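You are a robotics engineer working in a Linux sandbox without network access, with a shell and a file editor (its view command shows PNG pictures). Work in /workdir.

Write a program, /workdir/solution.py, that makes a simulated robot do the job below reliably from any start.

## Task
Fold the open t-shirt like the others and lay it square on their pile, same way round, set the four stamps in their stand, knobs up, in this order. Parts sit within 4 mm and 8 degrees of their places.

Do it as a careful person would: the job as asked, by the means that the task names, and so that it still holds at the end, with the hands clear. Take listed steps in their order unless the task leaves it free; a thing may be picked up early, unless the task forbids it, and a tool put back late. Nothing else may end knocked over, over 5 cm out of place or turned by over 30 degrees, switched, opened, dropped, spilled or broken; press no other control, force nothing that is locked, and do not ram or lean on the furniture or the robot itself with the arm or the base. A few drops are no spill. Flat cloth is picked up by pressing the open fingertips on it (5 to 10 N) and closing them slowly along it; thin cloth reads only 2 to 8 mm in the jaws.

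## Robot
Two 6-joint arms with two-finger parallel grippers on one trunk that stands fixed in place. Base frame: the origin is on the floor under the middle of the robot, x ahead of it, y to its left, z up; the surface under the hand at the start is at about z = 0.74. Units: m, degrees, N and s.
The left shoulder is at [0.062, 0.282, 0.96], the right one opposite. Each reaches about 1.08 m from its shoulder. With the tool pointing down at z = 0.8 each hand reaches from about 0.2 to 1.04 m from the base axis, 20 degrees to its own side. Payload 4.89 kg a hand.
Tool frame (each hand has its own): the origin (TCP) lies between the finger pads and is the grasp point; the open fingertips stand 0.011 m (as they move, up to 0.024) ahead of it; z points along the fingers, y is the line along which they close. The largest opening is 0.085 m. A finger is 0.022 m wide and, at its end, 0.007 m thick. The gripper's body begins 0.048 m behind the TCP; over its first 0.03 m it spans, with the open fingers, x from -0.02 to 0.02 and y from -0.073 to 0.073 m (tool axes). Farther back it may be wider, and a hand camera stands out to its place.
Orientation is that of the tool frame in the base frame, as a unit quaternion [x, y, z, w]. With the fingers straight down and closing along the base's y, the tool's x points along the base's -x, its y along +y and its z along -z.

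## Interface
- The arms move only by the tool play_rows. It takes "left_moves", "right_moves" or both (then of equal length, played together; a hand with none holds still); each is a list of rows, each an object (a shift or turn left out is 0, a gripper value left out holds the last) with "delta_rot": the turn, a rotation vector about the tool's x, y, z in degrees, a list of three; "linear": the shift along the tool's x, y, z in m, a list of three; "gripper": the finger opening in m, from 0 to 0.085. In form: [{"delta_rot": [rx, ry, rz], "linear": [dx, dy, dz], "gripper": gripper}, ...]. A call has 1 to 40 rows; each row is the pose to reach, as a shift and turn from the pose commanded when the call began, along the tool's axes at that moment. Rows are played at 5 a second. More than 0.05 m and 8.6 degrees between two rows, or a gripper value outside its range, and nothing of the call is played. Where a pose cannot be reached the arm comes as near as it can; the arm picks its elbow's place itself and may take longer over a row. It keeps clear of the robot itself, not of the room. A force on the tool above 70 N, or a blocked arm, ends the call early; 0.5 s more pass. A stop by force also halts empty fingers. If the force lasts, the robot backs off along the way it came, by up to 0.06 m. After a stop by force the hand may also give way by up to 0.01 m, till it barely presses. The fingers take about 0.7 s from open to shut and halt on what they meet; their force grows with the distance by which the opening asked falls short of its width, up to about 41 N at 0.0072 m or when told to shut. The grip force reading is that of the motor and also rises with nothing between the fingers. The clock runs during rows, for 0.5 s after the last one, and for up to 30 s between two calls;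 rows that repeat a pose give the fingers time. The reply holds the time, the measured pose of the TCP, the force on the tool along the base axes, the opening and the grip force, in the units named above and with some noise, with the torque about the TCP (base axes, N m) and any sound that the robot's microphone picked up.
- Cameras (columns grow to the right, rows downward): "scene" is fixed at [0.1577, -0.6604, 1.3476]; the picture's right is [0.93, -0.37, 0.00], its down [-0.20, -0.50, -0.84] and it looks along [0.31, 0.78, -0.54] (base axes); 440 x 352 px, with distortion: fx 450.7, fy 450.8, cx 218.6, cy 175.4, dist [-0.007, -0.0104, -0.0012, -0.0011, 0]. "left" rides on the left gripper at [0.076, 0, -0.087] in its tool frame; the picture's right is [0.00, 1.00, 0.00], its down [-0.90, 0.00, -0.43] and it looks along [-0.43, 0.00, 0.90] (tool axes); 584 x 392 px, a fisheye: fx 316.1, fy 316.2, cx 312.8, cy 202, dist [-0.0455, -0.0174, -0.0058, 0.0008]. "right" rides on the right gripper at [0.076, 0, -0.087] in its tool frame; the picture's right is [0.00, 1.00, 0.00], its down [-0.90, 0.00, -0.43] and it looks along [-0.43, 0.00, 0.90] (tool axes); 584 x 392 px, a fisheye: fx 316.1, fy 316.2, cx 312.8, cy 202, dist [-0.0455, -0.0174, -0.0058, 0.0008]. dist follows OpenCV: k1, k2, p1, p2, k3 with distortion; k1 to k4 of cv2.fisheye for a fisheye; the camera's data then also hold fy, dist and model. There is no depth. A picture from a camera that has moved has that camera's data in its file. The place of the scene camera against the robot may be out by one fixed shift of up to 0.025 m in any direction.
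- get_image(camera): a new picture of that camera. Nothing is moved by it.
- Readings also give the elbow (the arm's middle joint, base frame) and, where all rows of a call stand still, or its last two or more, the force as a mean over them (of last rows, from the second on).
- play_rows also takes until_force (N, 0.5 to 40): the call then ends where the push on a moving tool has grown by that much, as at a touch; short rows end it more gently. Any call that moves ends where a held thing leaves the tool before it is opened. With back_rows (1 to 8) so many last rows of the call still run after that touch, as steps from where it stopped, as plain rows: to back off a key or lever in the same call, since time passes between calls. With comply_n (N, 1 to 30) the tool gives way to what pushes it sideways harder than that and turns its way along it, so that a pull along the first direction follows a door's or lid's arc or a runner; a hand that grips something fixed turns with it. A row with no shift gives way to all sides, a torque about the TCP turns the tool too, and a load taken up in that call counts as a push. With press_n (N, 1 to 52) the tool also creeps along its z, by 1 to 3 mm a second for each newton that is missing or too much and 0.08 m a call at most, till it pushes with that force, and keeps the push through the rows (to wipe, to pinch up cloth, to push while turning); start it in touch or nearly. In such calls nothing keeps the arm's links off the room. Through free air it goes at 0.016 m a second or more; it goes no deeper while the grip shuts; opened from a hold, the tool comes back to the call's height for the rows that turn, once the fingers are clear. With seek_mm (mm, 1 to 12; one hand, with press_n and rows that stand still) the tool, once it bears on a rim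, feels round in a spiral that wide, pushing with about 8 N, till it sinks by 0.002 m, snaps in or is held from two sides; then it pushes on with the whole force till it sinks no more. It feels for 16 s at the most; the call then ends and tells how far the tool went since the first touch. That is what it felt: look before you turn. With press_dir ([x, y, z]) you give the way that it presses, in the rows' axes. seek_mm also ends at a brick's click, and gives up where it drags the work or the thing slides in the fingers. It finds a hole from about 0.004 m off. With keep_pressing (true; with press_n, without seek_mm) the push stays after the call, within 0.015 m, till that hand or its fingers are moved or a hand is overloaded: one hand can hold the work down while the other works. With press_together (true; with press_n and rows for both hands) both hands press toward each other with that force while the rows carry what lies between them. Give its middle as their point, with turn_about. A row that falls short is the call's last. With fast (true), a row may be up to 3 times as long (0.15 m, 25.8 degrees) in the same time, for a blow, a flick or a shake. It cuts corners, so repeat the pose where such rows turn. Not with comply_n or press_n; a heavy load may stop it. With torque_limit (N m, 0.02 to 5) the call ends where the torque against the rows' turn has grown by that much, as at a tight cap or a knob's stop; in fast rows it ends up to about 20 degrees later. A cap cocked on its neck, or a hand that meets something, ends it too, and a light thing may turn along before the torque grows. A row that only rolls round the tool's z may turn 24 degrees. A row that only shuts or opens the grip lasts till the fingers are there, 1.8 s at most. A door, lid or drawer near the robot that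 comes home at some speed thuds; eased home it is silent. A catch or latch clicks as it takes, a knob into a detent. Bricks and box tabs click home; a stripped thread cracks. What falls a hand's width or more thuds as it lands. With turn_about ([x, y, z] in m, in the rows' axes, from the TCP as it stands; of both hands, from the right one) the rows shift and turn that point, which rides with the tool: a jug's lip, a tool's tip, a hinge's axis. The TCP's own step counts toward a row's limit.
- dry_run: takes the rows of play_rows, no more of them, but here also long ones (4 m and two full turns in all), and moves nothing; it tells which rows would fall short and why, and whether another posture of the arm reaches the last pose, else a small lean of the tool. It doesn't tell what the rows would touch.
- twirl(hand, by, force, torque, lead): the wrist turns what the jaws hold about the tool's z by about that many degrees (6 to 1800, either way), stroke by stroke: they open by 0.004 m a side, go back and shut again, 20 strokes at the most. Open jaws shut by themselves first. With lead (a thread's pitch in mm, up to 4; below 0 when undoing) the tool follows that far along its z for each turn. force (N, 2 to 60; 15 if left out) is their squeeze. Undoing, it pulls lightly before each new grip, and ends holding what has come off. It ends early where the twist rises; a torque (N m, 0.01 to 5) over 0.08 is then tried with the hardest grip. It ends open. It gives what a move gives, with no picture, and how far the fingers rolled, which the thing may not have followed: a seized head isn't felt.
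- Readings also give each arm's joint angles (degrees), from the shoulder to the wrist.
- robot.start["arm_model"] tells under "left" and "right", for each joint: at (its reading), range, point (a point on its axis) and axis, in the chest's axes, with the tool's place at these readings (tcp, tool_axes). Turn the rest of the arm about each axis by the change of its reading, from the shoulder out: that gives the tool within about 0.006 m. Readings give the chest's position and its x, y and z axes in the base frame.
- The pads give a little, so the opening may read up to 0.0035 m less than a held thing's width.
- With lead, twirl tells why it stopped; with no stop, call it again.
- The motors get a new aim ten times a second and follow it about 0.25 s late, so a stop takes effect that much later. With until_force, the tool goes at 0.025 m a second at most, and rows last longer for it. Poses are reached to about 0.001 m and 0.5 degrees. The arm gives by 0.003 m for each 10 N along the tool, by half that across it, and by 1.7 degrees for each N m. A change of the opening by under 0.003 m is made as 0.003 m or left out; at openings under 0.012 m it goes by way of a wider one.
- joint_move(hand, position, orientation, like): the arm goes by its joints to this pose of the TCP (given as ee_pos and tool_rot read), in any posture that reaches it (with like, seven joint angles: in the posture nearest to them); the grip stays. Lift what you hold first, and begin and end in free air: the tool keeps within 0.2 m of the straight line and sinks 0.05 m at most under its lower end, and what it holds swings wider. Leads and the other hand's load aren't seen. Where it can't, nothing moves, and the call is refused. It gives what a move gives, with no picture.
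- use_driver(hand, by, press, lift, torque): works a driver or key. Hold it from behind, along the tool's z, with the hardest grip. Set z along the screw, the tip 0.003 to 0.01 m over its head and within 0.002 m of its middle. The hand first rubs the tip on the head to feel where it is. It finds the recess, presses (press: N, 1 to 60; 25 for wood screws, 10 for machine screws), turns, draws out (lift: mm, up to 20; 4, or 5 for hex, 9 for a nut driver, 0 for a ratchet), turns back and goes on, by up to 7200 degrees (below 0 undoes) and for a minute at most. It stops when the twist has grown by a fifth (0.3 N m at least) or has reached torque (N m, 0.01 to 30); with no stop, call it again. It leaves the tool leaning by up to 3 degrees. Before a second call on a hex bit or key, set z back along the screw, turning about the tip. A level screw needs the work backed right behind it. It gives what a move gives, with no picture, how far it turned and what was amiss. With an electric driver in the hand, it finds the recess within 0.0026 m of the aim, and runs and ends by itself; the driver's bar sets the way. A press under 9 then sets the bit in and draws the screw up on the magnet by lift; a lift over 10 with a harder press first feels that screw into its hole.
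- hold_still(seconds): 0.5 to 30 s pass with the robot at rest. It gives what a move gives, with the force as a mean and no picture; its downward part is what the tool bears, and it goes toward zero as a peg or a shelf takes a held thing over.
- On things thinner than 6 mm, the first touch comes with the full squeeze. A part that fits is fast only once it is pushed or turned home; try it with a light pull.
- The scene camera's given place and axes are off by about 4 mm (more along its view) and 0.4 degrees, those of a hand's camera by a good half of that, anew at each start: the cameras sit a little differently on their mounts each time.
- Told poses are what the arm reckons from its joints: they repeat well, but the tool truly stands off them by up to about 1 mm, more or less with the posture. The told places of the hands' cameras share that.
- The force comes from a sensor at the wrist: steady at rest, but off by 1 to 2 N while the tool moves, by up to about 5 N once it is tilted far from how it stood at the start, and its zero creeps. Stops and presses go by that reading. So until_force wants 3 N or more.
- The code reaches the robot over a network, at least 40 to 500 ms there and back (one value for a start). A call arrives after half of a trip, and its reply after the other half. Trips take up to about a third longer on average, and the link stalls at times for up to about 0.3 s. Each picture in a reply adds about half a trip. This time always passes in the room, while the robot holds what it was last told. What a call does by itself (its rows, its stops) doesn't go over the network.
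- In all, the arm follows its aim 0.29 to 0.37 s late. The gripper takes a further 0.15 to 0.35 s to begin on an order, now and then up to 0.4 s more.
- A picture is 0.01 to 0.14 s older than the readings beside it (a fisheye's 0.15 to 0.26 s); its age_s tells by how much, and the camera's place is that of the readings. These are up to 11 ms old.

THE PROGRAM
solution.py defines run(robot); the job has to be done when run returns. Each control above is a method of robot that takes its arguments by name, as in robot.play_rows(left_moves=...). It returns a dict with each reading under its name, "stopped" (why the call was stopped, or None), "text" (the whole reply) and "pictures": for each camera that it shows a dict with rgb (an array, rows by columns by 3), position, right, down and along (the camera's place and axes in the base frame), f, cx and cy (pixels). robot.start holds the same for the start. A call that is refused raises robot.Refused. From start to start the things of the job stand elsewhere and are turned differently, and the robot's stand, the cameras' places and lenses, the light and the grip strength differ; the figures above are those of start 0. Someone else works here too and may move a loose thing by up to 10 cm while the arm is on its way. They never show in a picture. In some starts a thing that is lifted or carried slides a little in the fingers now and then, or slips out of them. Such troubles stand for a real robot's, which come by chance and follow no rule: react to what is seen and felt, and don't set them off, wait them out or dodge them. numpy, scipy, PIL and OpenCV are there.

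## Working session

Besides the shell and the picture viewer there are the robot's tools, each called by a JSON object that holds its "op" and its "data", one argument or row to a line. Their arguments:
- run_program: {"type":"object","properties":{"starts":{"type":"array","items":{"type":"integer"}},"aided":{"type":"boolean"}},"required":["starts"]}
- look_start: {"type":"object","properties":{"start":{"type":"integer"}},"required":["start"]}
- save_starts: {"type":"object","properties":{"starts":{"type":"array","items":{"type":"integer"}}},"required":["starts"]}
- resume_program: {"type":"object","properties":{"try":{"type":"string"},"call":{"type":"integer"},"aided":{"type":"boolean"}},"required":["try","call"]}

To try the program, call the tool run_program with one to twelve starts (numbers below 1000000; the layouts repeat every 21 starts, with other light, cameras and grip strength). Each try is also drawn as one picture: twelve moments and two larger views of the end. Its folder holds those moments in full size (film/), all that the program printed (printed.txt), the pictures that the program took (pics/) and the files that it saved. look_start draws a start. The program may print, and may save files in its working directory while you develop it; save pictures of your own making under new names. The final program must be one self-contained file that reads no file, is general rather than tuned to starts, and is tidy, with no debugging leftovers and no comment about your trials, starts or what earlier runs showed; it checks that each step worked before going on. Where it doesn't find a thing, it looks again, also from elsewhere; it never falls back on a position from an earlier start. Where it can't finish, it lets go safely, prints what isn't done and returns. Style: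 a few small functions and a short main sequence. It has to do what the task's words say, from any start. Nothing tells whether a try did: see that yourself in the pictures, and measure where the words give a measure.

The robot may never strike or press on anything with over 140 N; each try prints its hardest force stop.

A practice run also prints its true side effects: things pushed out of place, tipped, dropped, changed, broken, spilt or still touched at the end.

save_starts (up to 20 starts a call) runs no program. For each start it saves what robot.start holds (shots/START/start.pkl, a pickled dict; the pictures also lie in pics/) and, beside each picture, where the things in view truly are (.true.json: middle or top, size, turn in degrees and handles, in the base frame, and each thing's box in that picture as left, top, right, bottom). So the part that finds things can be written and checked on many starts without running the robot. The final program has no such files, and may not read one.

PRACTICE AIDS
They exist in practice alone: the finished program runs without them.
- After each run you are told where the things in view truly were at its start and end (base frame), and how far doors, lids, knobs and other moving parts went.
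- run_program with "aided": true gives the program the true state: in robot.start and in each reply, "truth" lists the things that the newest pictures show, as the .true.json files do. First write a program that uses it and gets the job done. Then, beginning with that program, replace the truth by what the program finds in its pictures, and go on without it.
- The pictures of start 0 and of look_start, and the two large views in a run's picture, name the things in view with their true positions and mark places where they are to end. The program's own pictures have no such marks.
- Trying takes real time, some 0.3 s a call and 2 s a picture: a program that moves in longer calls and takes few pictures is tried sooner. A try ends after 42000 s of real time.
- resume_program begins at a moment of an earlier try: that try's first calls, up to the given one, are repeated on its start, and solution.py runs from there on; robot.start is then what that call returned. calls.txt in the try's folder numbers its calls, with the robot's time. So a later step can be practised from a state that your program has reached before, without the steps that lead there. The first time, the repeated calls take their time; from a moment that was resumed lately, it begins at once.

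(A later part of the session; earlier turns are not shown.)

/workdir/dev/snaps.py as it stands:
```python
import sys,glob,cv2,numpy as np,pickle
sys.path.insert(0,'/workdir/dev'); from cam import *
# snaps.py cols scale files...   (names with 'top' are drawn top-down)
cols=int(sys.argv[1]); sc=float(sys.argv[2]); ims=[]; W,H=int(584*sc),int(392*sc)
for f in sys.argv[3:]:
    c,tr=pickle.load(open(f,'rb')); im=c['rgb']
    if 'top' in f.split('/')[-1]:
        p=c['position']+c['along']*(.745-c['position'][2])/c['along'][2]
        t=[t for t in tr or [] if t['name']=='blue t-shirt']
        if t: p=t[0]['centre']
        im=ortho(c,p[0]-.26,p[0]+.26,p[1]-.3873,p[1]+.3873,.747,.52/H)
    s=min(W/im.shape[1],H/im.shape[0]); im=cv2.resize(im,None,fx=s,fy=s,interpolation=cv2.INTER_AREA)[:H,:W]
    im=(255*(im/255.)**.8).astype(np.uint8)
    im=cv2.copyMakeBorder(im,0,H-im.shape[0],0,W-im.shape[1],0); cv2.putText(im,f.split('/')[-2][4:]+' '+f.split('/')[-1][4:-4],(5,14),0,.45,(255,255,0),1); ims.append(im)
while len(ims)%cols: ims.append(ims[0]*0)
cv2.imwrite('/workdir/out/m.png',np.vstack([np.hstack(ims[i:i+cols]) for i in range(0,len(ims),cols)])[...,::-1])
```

View /workdir/out/m1.png

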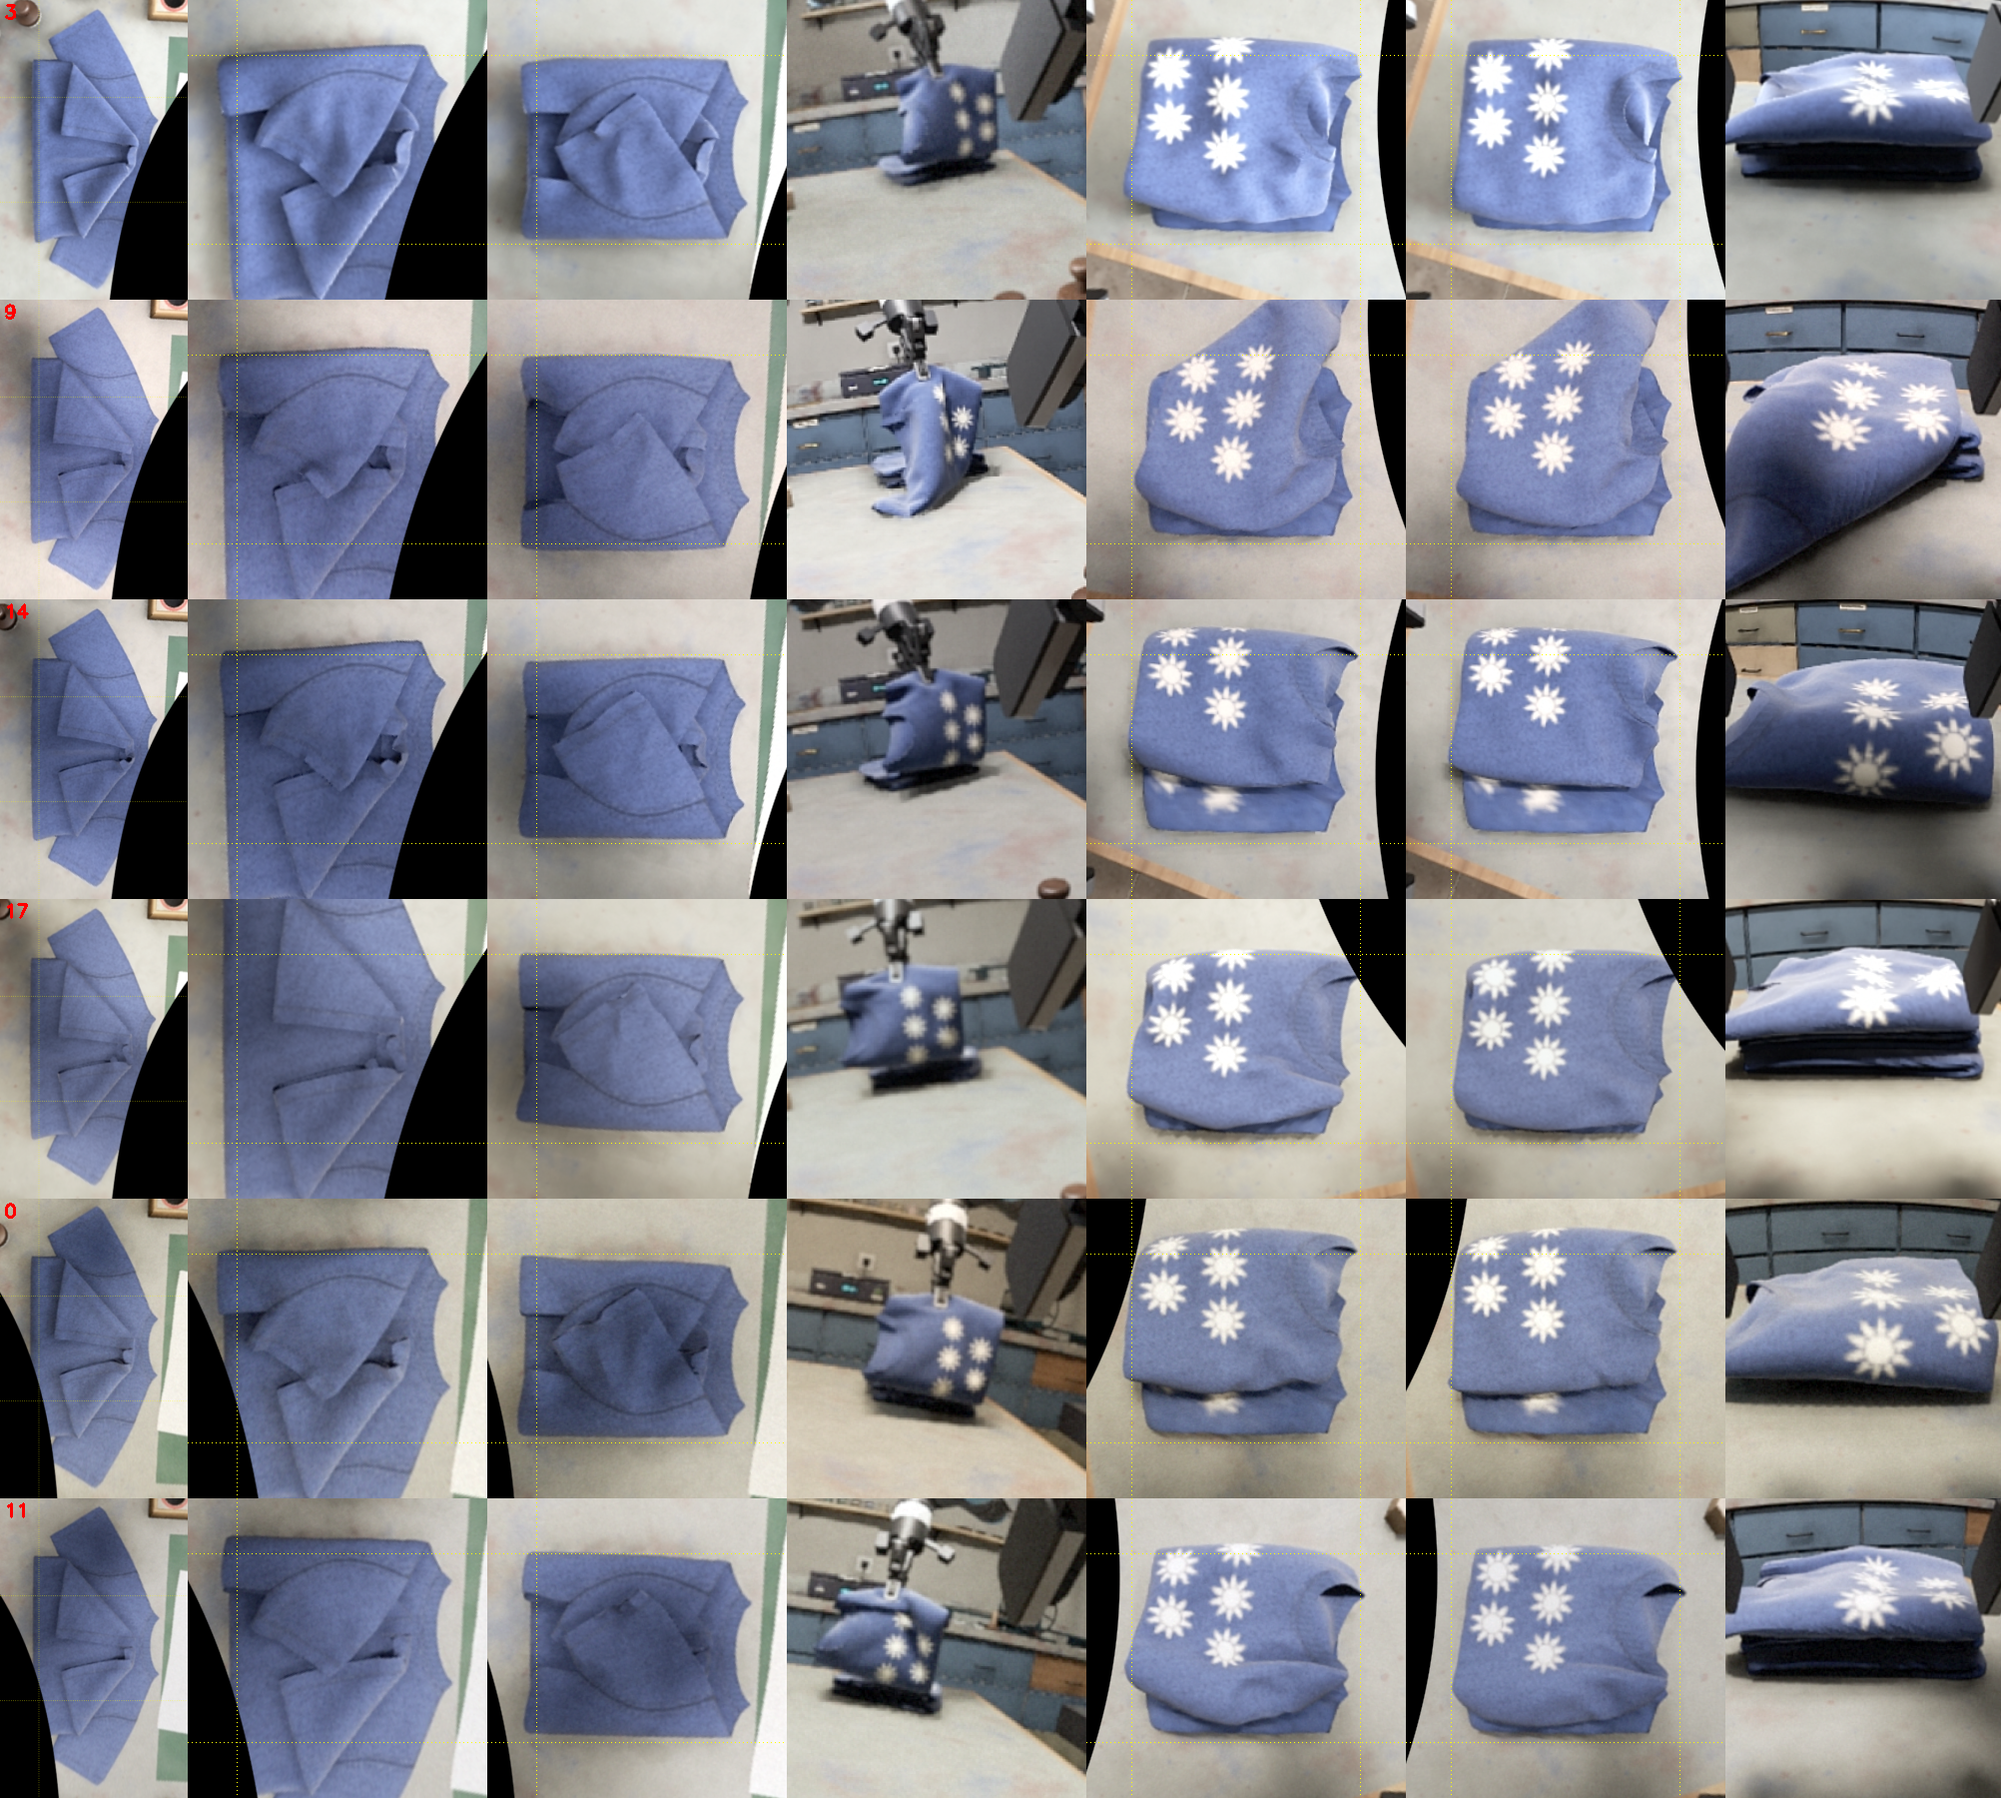

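View /workdir/out/m.png

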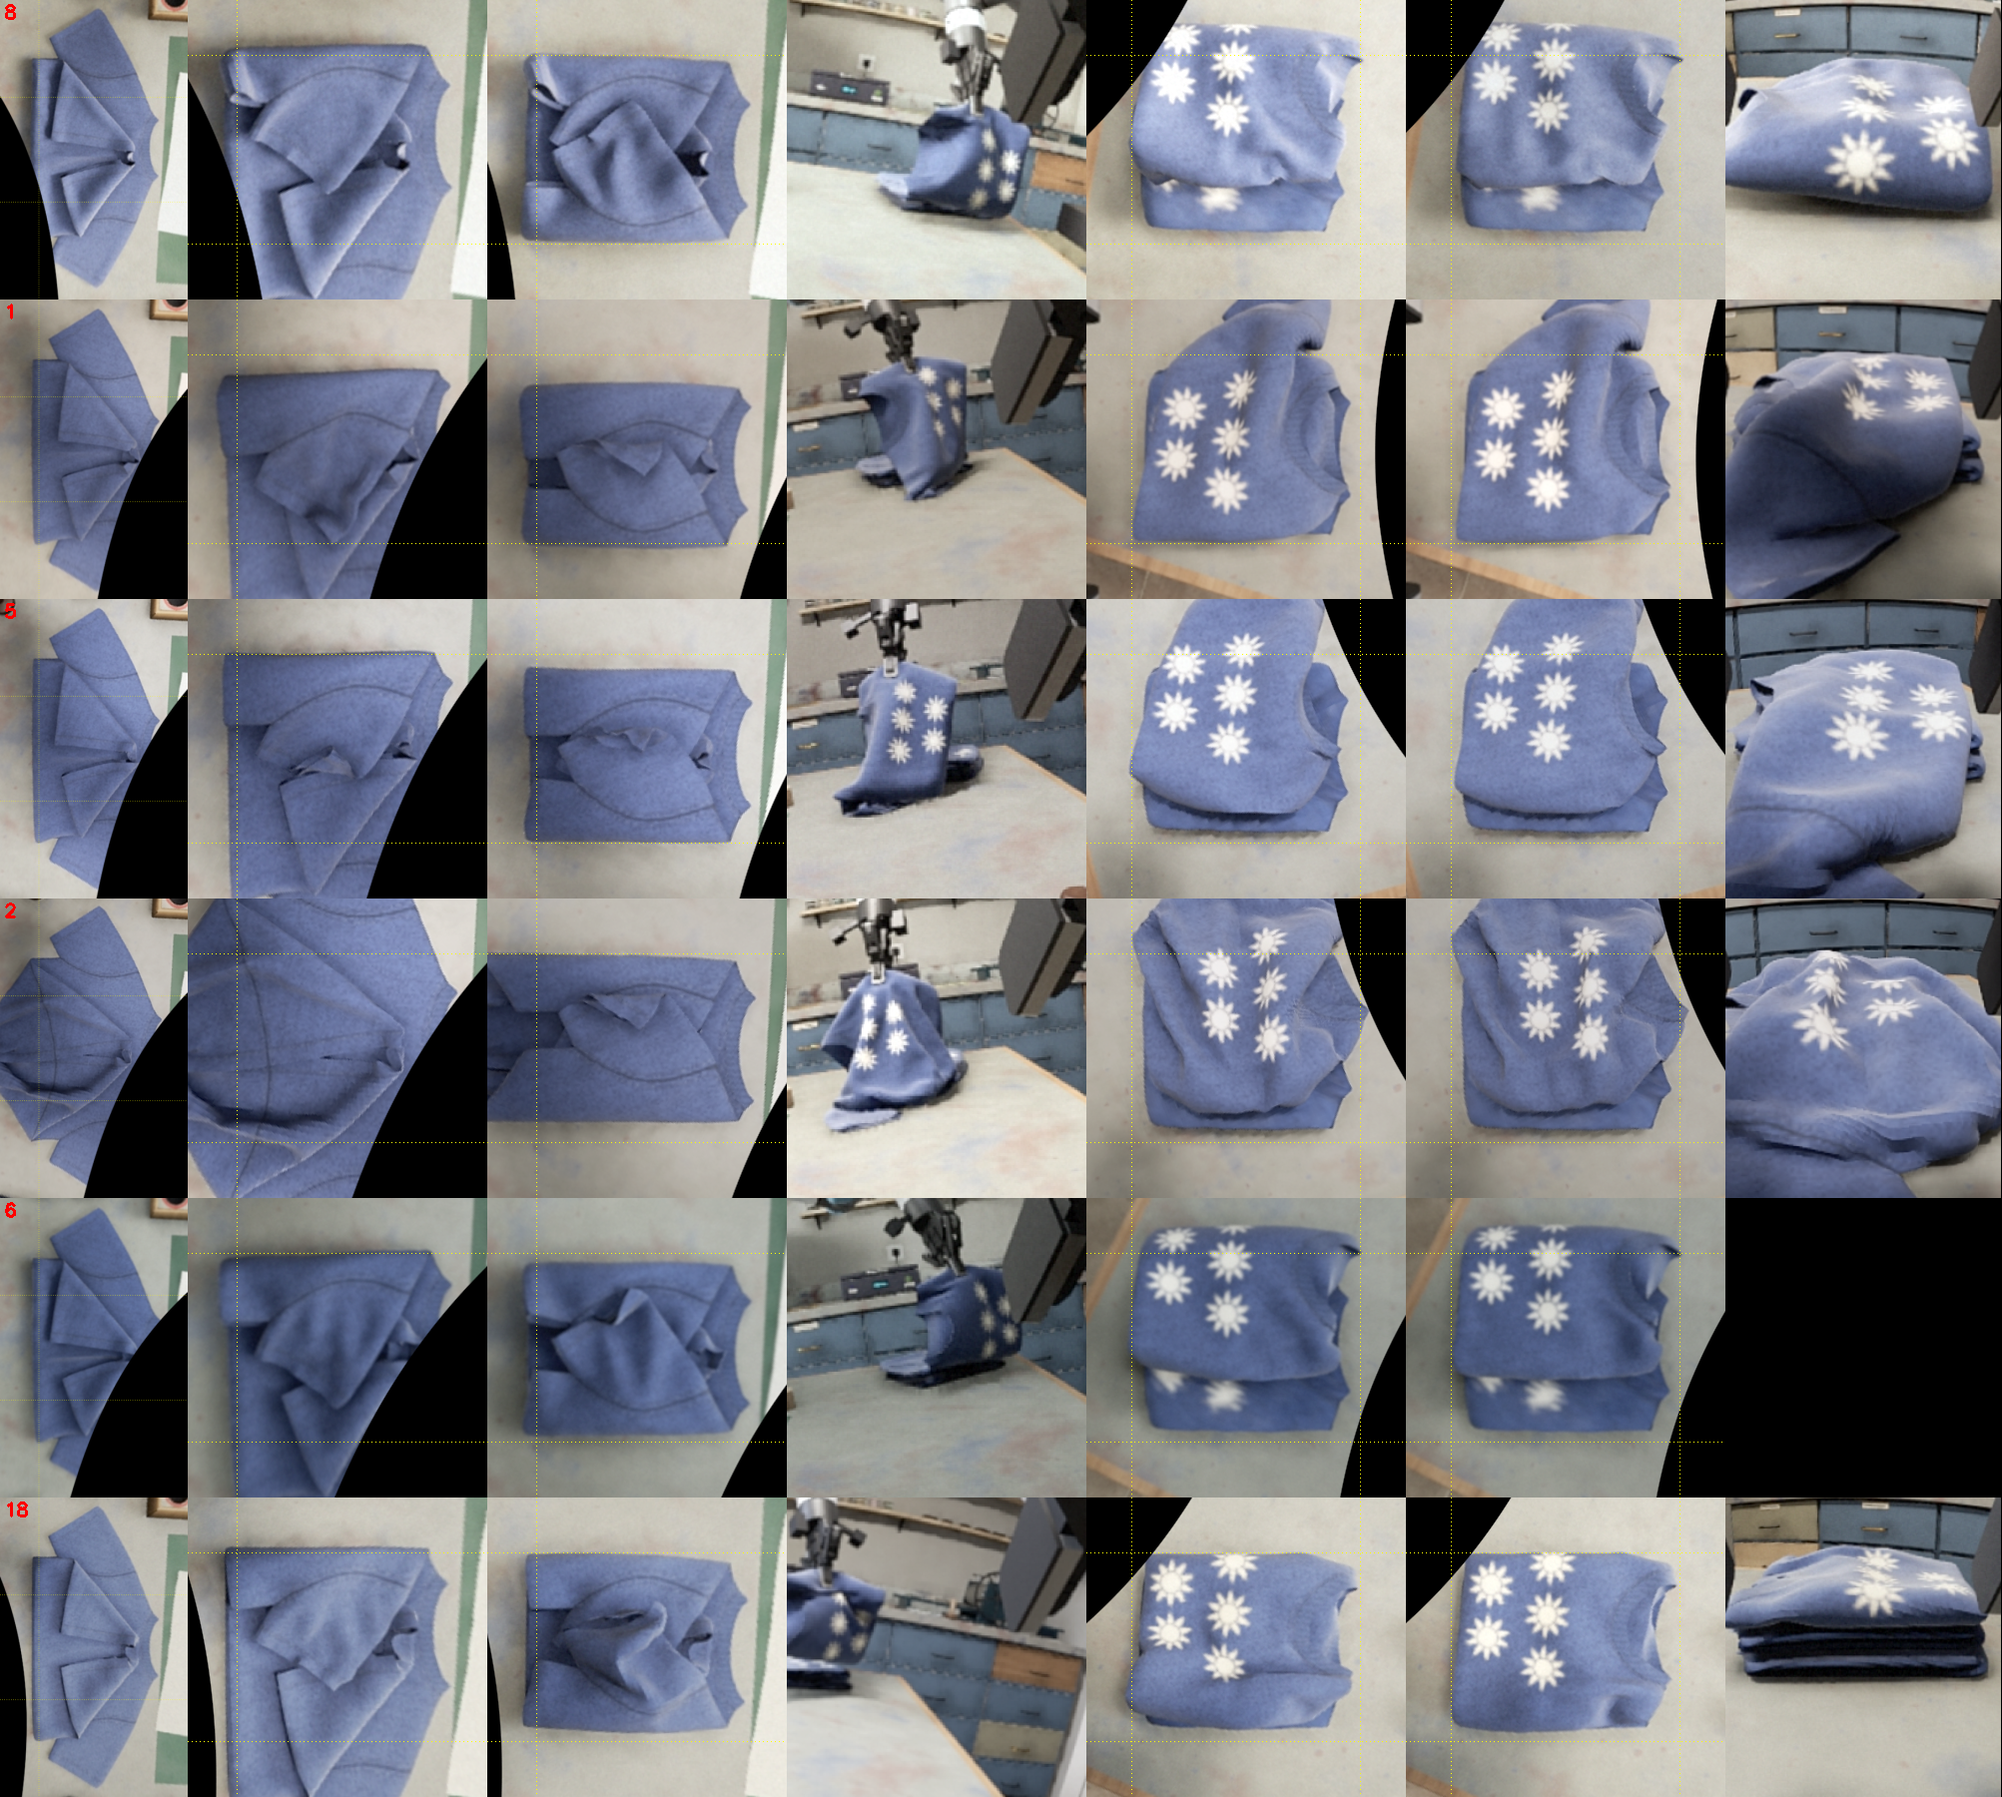

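```bash
cd /workdir; python3 dev/snaps.py 4 .85 $(for s in 3 14 17 9; do ls runs/024_start$s/snap*_{under,grip,roll,hang}.pkl | sort; done); grep -h "^under\|^fold grip\|^regrip\|^laid" runs/024_start{3,14,17,9,0,6,18}/log.txt | cut -c1-130
```

```text
under t 98.6 p [0.6522, 0.1994, 0.7873] F [2.3, -0.3, 3.8] gap 0.0749 gf 0.3 None
fold grip t 102.3 p [0.6526, 0.1879, 0.7744] F [2.3, 0.4, 4.9] gap 0.0088 gf 34.3 None
laid t 114.0 p [0.7701, 0.7433, 0.8146] F [-1.6, -1.3, -3.0] gap 0.0079 gf 32.1 None
under t 99.4 p [0.655, 0.2122, 0.7866] F [-0.7, -0.7, 0.8] gap 0.0753 gf 0.1 None
fold grip t 102.6 p [0.6557, 0.2004, 0.7743] F [-0.9, -0.1, 2.7] gap 0.0089 gf 30.3 None
laid t 115.2 p [0.7448, 0.7064, 0.8114] F [1.7, -2.8, 0.7] gap 0.0081 gf 29.1 None
regrip t 118.5 p [0.7328, 0.7342, 0.8114] F [1.8, -2.2, 0.6] gap 0.0 gf 25.6 None
under t 122.2 p [0.6585, 0.1994, 0.7843] F [-0.2, 1.3, -1.9] gap 0.0704 gf 0.2 None
fold grip t 125.7 p [0.6595, 0.1861, 0.7763] F [-0.5, 1.0, -0.4] gap 0.0092 gf 26.7 None
laid t 143.0 p [0.7849, 0.7082, 0.8162] F [-1.5, 0.2, 4.2] gap 0.0087 gf 27.2 None
under t 90.6 p [0.6557, 0.1995, 0.7875] F [-1.8, -0.5, -1.1] gap 0.0752 gf 0.5 None
fold grip t 93.5 p [0.6563, 0.1876, 0.7752] F [-1.0, -0.2, -0.6] gap 0.0067 gf 16.9 None
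laid t 104.9 p [0.7669, 0.6871, 0.8126] F [-0.3, -0.6, -1.6] gap 0.0063 gf 16.1 None
regrip t 108.0 p [0.7622, 0.7167, 0.8123] F [0.0, -0.8, -1.6] gap 0.0027 gf 29.6 None
under t 85.9 p [0.5984, -0.2074, 0.7872] F [2.0, 1.3, 1.1] gap 0.0752 gf 0.4 None
fold grip t 88.7 p [0.5978, -0.1951, 0.7744] F [1.9, 1.3, 2.2] gap 0.0088 gf 41.0 None
laid t 96.5 p [0.4652, -0.654, 0.8122] F [-1.3, 1.5, -0.7] gap 0.008 gf 39.2 None
regrip t 99.6 p [0.4609, -0.6841, 0.8122] F [-1.3, 1.3, -1.3] gap 0.0 gf 33.2 None
under t 97.2 p [0.651, 0.0649, 0.7876] F [-3.2, -0.9, 1.5] gap 0.0753 gf 0.1 None
fold grip t 100.2 p [0.6515, 0.0531, 0.7748] F [-3.3, -0.5, 2.5] gap 0.0077 gf 22.7 None
laid t 110.8 p [0.7824, 0.5261, 0.8126] F [-0.3, -3.7, 0.3] gap 0.0068 gf 20.4 None
regrip t 114.2 p [0.766, 0.5569, 0.8127] F [-0.2, -3.5, 0.5] gap 0.0 gf 25.1 None
under t 96.4 p [0.9001, -0.2197, 0.7724] F [-0.5, -0.8, 1.3] gap 0.0752 gf 0.1 None
fold grip t 99.9 p [0.8988, -0.1972, 0.7811] F [0.2, -2.8, 3.0] gap 0.0137 gf 31.6 None
laid t 113.2 p [0.8475, -0.655, 0.8216] F [1.0, 2.2, 7.3] gap 0.0125 gf 27.8 None
regrip t 117.1 p [0.858, -0.6818, 0.819] F [1.5, 1.7, 1.7] gap 0.0087 gf 25.7 None
```

View /workdir/out/m.png

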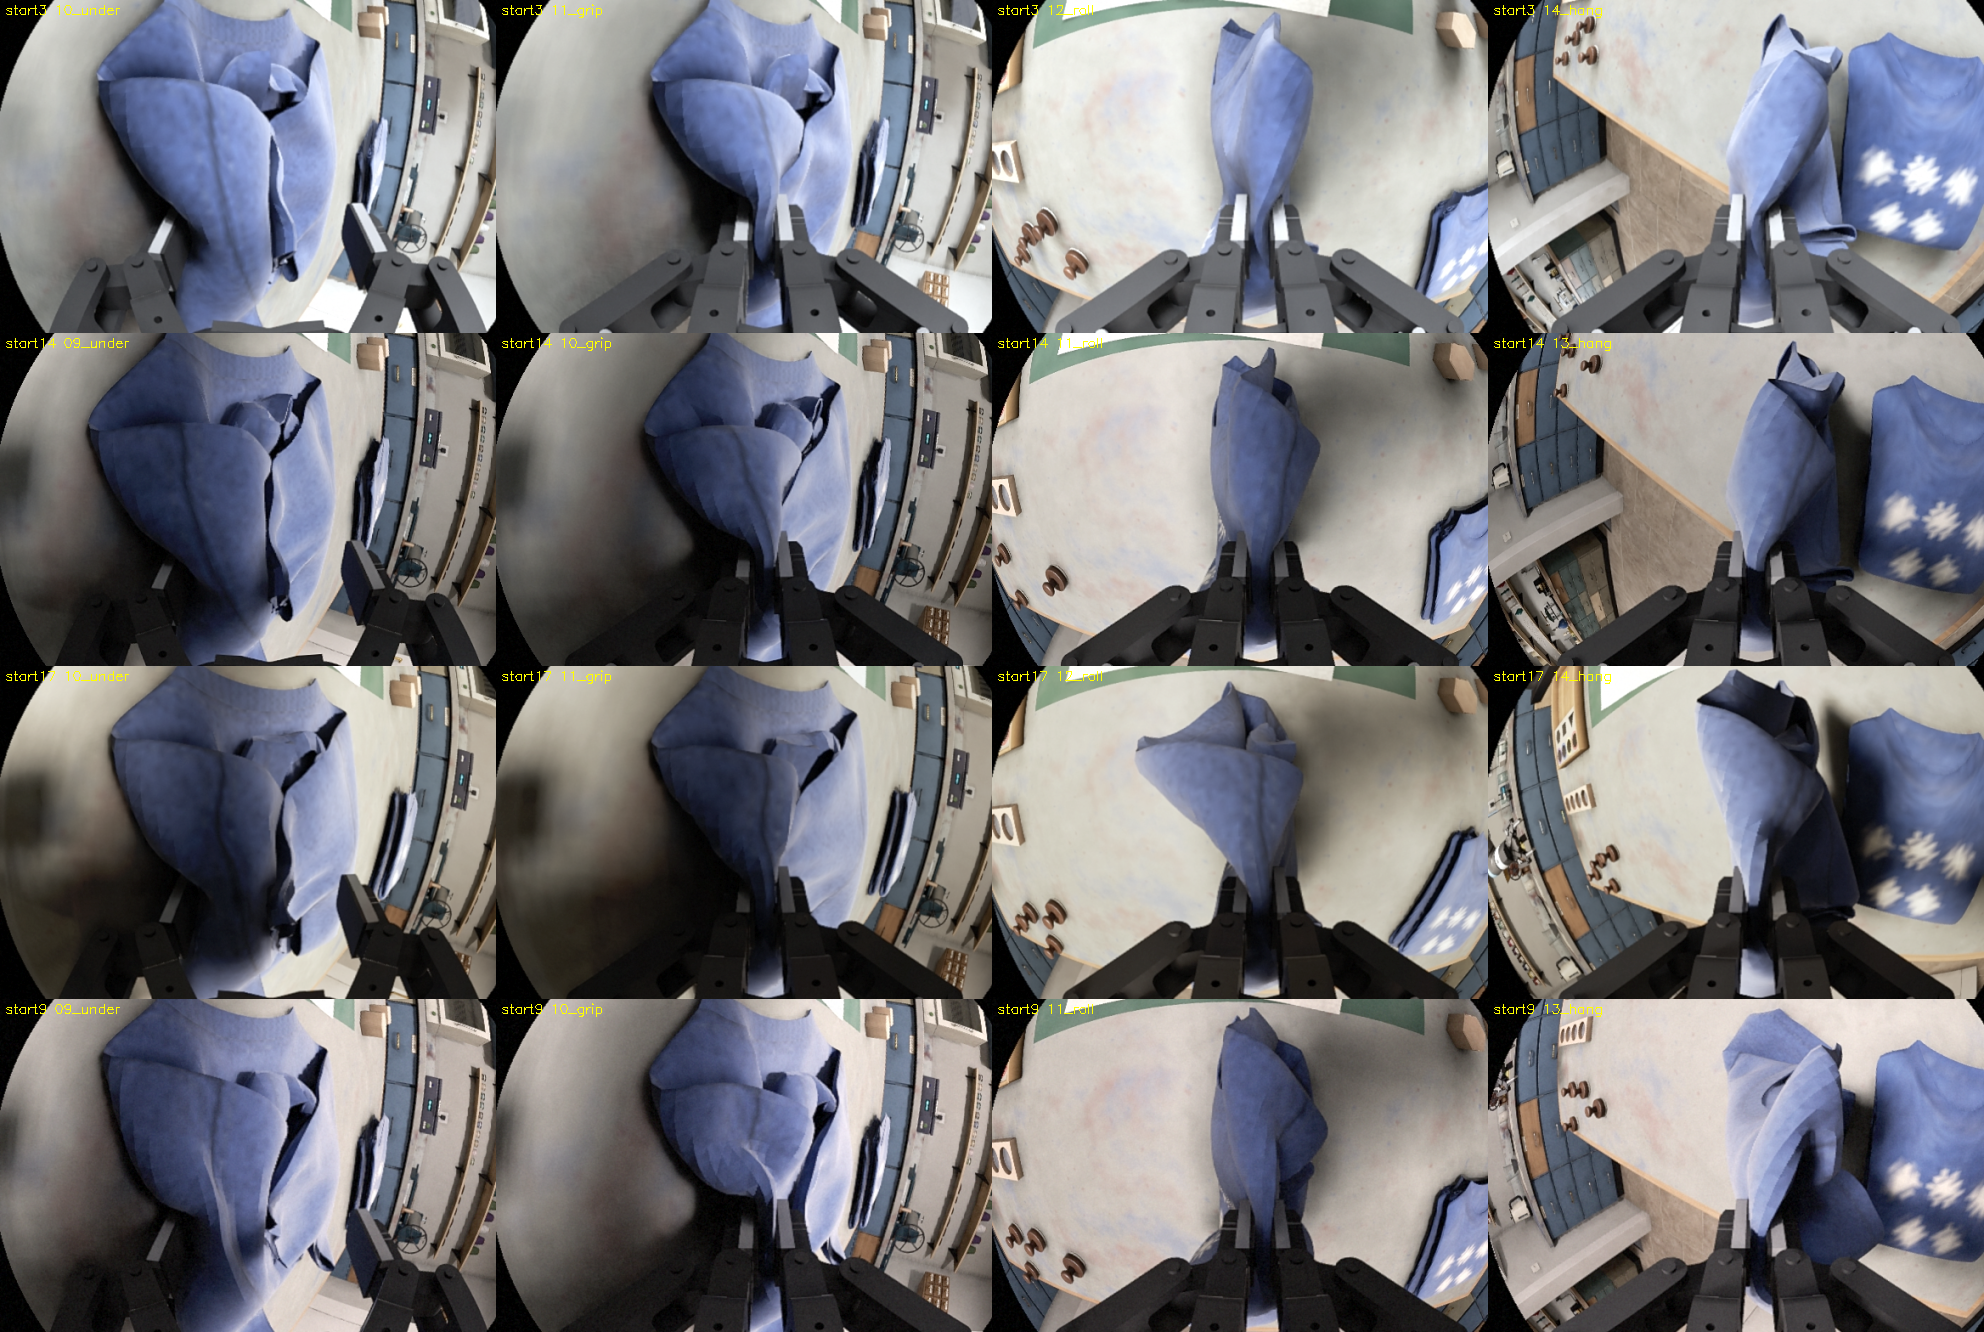

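```bash
cd /workdir
cp dev/shirt.py dev/shirt_024.py; cp dev/v2.py dev/v2_024.py; tail -45 runs/024_start0/calls.txt | cut -c1-110; grep "^pile\|^SHIRT\|^END\|^laid\|^regrip" runs/024_start0/log.txt | cut -c1-400
```

```text
81 91.5 s dry_run
82 91.6 s dry_run
83 91.6 s dry_run
84 91.7 s dry_run
85 93.9 s play_rows
86 94.0 s get_image
87 94.0 s get_image
88 96.5 s play_rows
89 99.6 s play_rows
90 99.6 s get_image
91 101.3 s play_rows
92 103.5 s play_rows
93 103.6 s dry_run
94 106.2 s play_rows
95 107.0 s play_rows
96 107.1 s get_image
97 107.2 s dry_run
98 110.6 s play_rows
99 110.7 s get_image
100 110.8 s dry_run
101 113.0 s play_rows
102 114.5 s play_rows
103 115.5 s play_rows
104 115.5 s dry_run
105 117.2 s play_rows
106 118.2 s play_rows
107 118.3 s dry_run
108 119.9 s play_rows
109 120.9 s play_rows
110 121.0 s dry_run
111 122.6 s play_rows
112 123.7 s play_rows
113 123.7 s dry_run
114 125.3 s play_rows
115 126.4 s play_rows
116 126.4 s dry_run
117 128.1 s play_rows
118 129.1 s play_rows
119 129.2 s dry_run
120 132.2 s play_rows
121 133.1 s play_rows
122 133.1 s get_image
123 133.2 s dry_run
124 136.3 s play_rows
125 136.3 s get_image
SHIRT [ 0.4965 -0.254 ] 3.0
pile [ 0.465 -0.621] 172.0 [ 0.4629 -0.622 ] 169.5
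laid t 96.5 p [0.4652, -0.654, 0.8122] F [-1.3, 1.5, -0.7] gap 0.008 gf 39.2 None
regrip t 99.6 p [0.4609, -0.6841, 0.8122] F [-1.3, 1.3, -1.3] gap 0.0 gf 33.2 None
END [{'centre': [0.456, -0.573, 0.795], 'corners': [[0.539, -0.664, 0.793], [0.593, -0.521, 0.773], [0.381, -0.489, 0.757], [0.357, -0.631, 0.822]], 'top_z': 0.836, 'own_corners': [[0.427, -0.521, 0.786], [0.415, -0.583, 0.795], [0.463, -0.542, 0.804], [0.468, -0.655, 0.785]], 'neck': [0.566, -0.575, 0.783]}] [{'centre': [0.465, -0.621, 0.771], 'yaw': -98.0, 'tilt': 0}, {'centre': [0.464, -0.624, 
```

```bash
cd /workdir; ls; ls dev; cat dev/mk.sh
```

```text
dev
out
pics
runs
shots
solution.py
start0
cam.py
core.py
corners.py
dbg.py
e1.py
e2.py
e3.py
e4.py
g1.py
hem.py
k1.py
kin.py
lib.py
mk.sh
mont.py
o1.py
o2.py
plan.py
s1.py
see.py
sheet.py
sheet2.py
shirt.py
shirt_016.py
shirt_017.py
shirt_021.py
shirt_022.py
shirt_023.py
shirt_024.py
snaps.py
st2.py
stages.py
stamps.py
sum.sh
t1.py
t2.py
t3.py
t4.py
t5.py
t6.py
t7.py
tail.py
tr.py
v1.py
v2.py
v2_023.py
v2_024.py
v3.py
#!/bin/bash
cd /workdir/dev; cat "$@" > /workdir/solution.py; python3 -c "import ast;ast.parse(open('/workdir/solution.py').read())"
```

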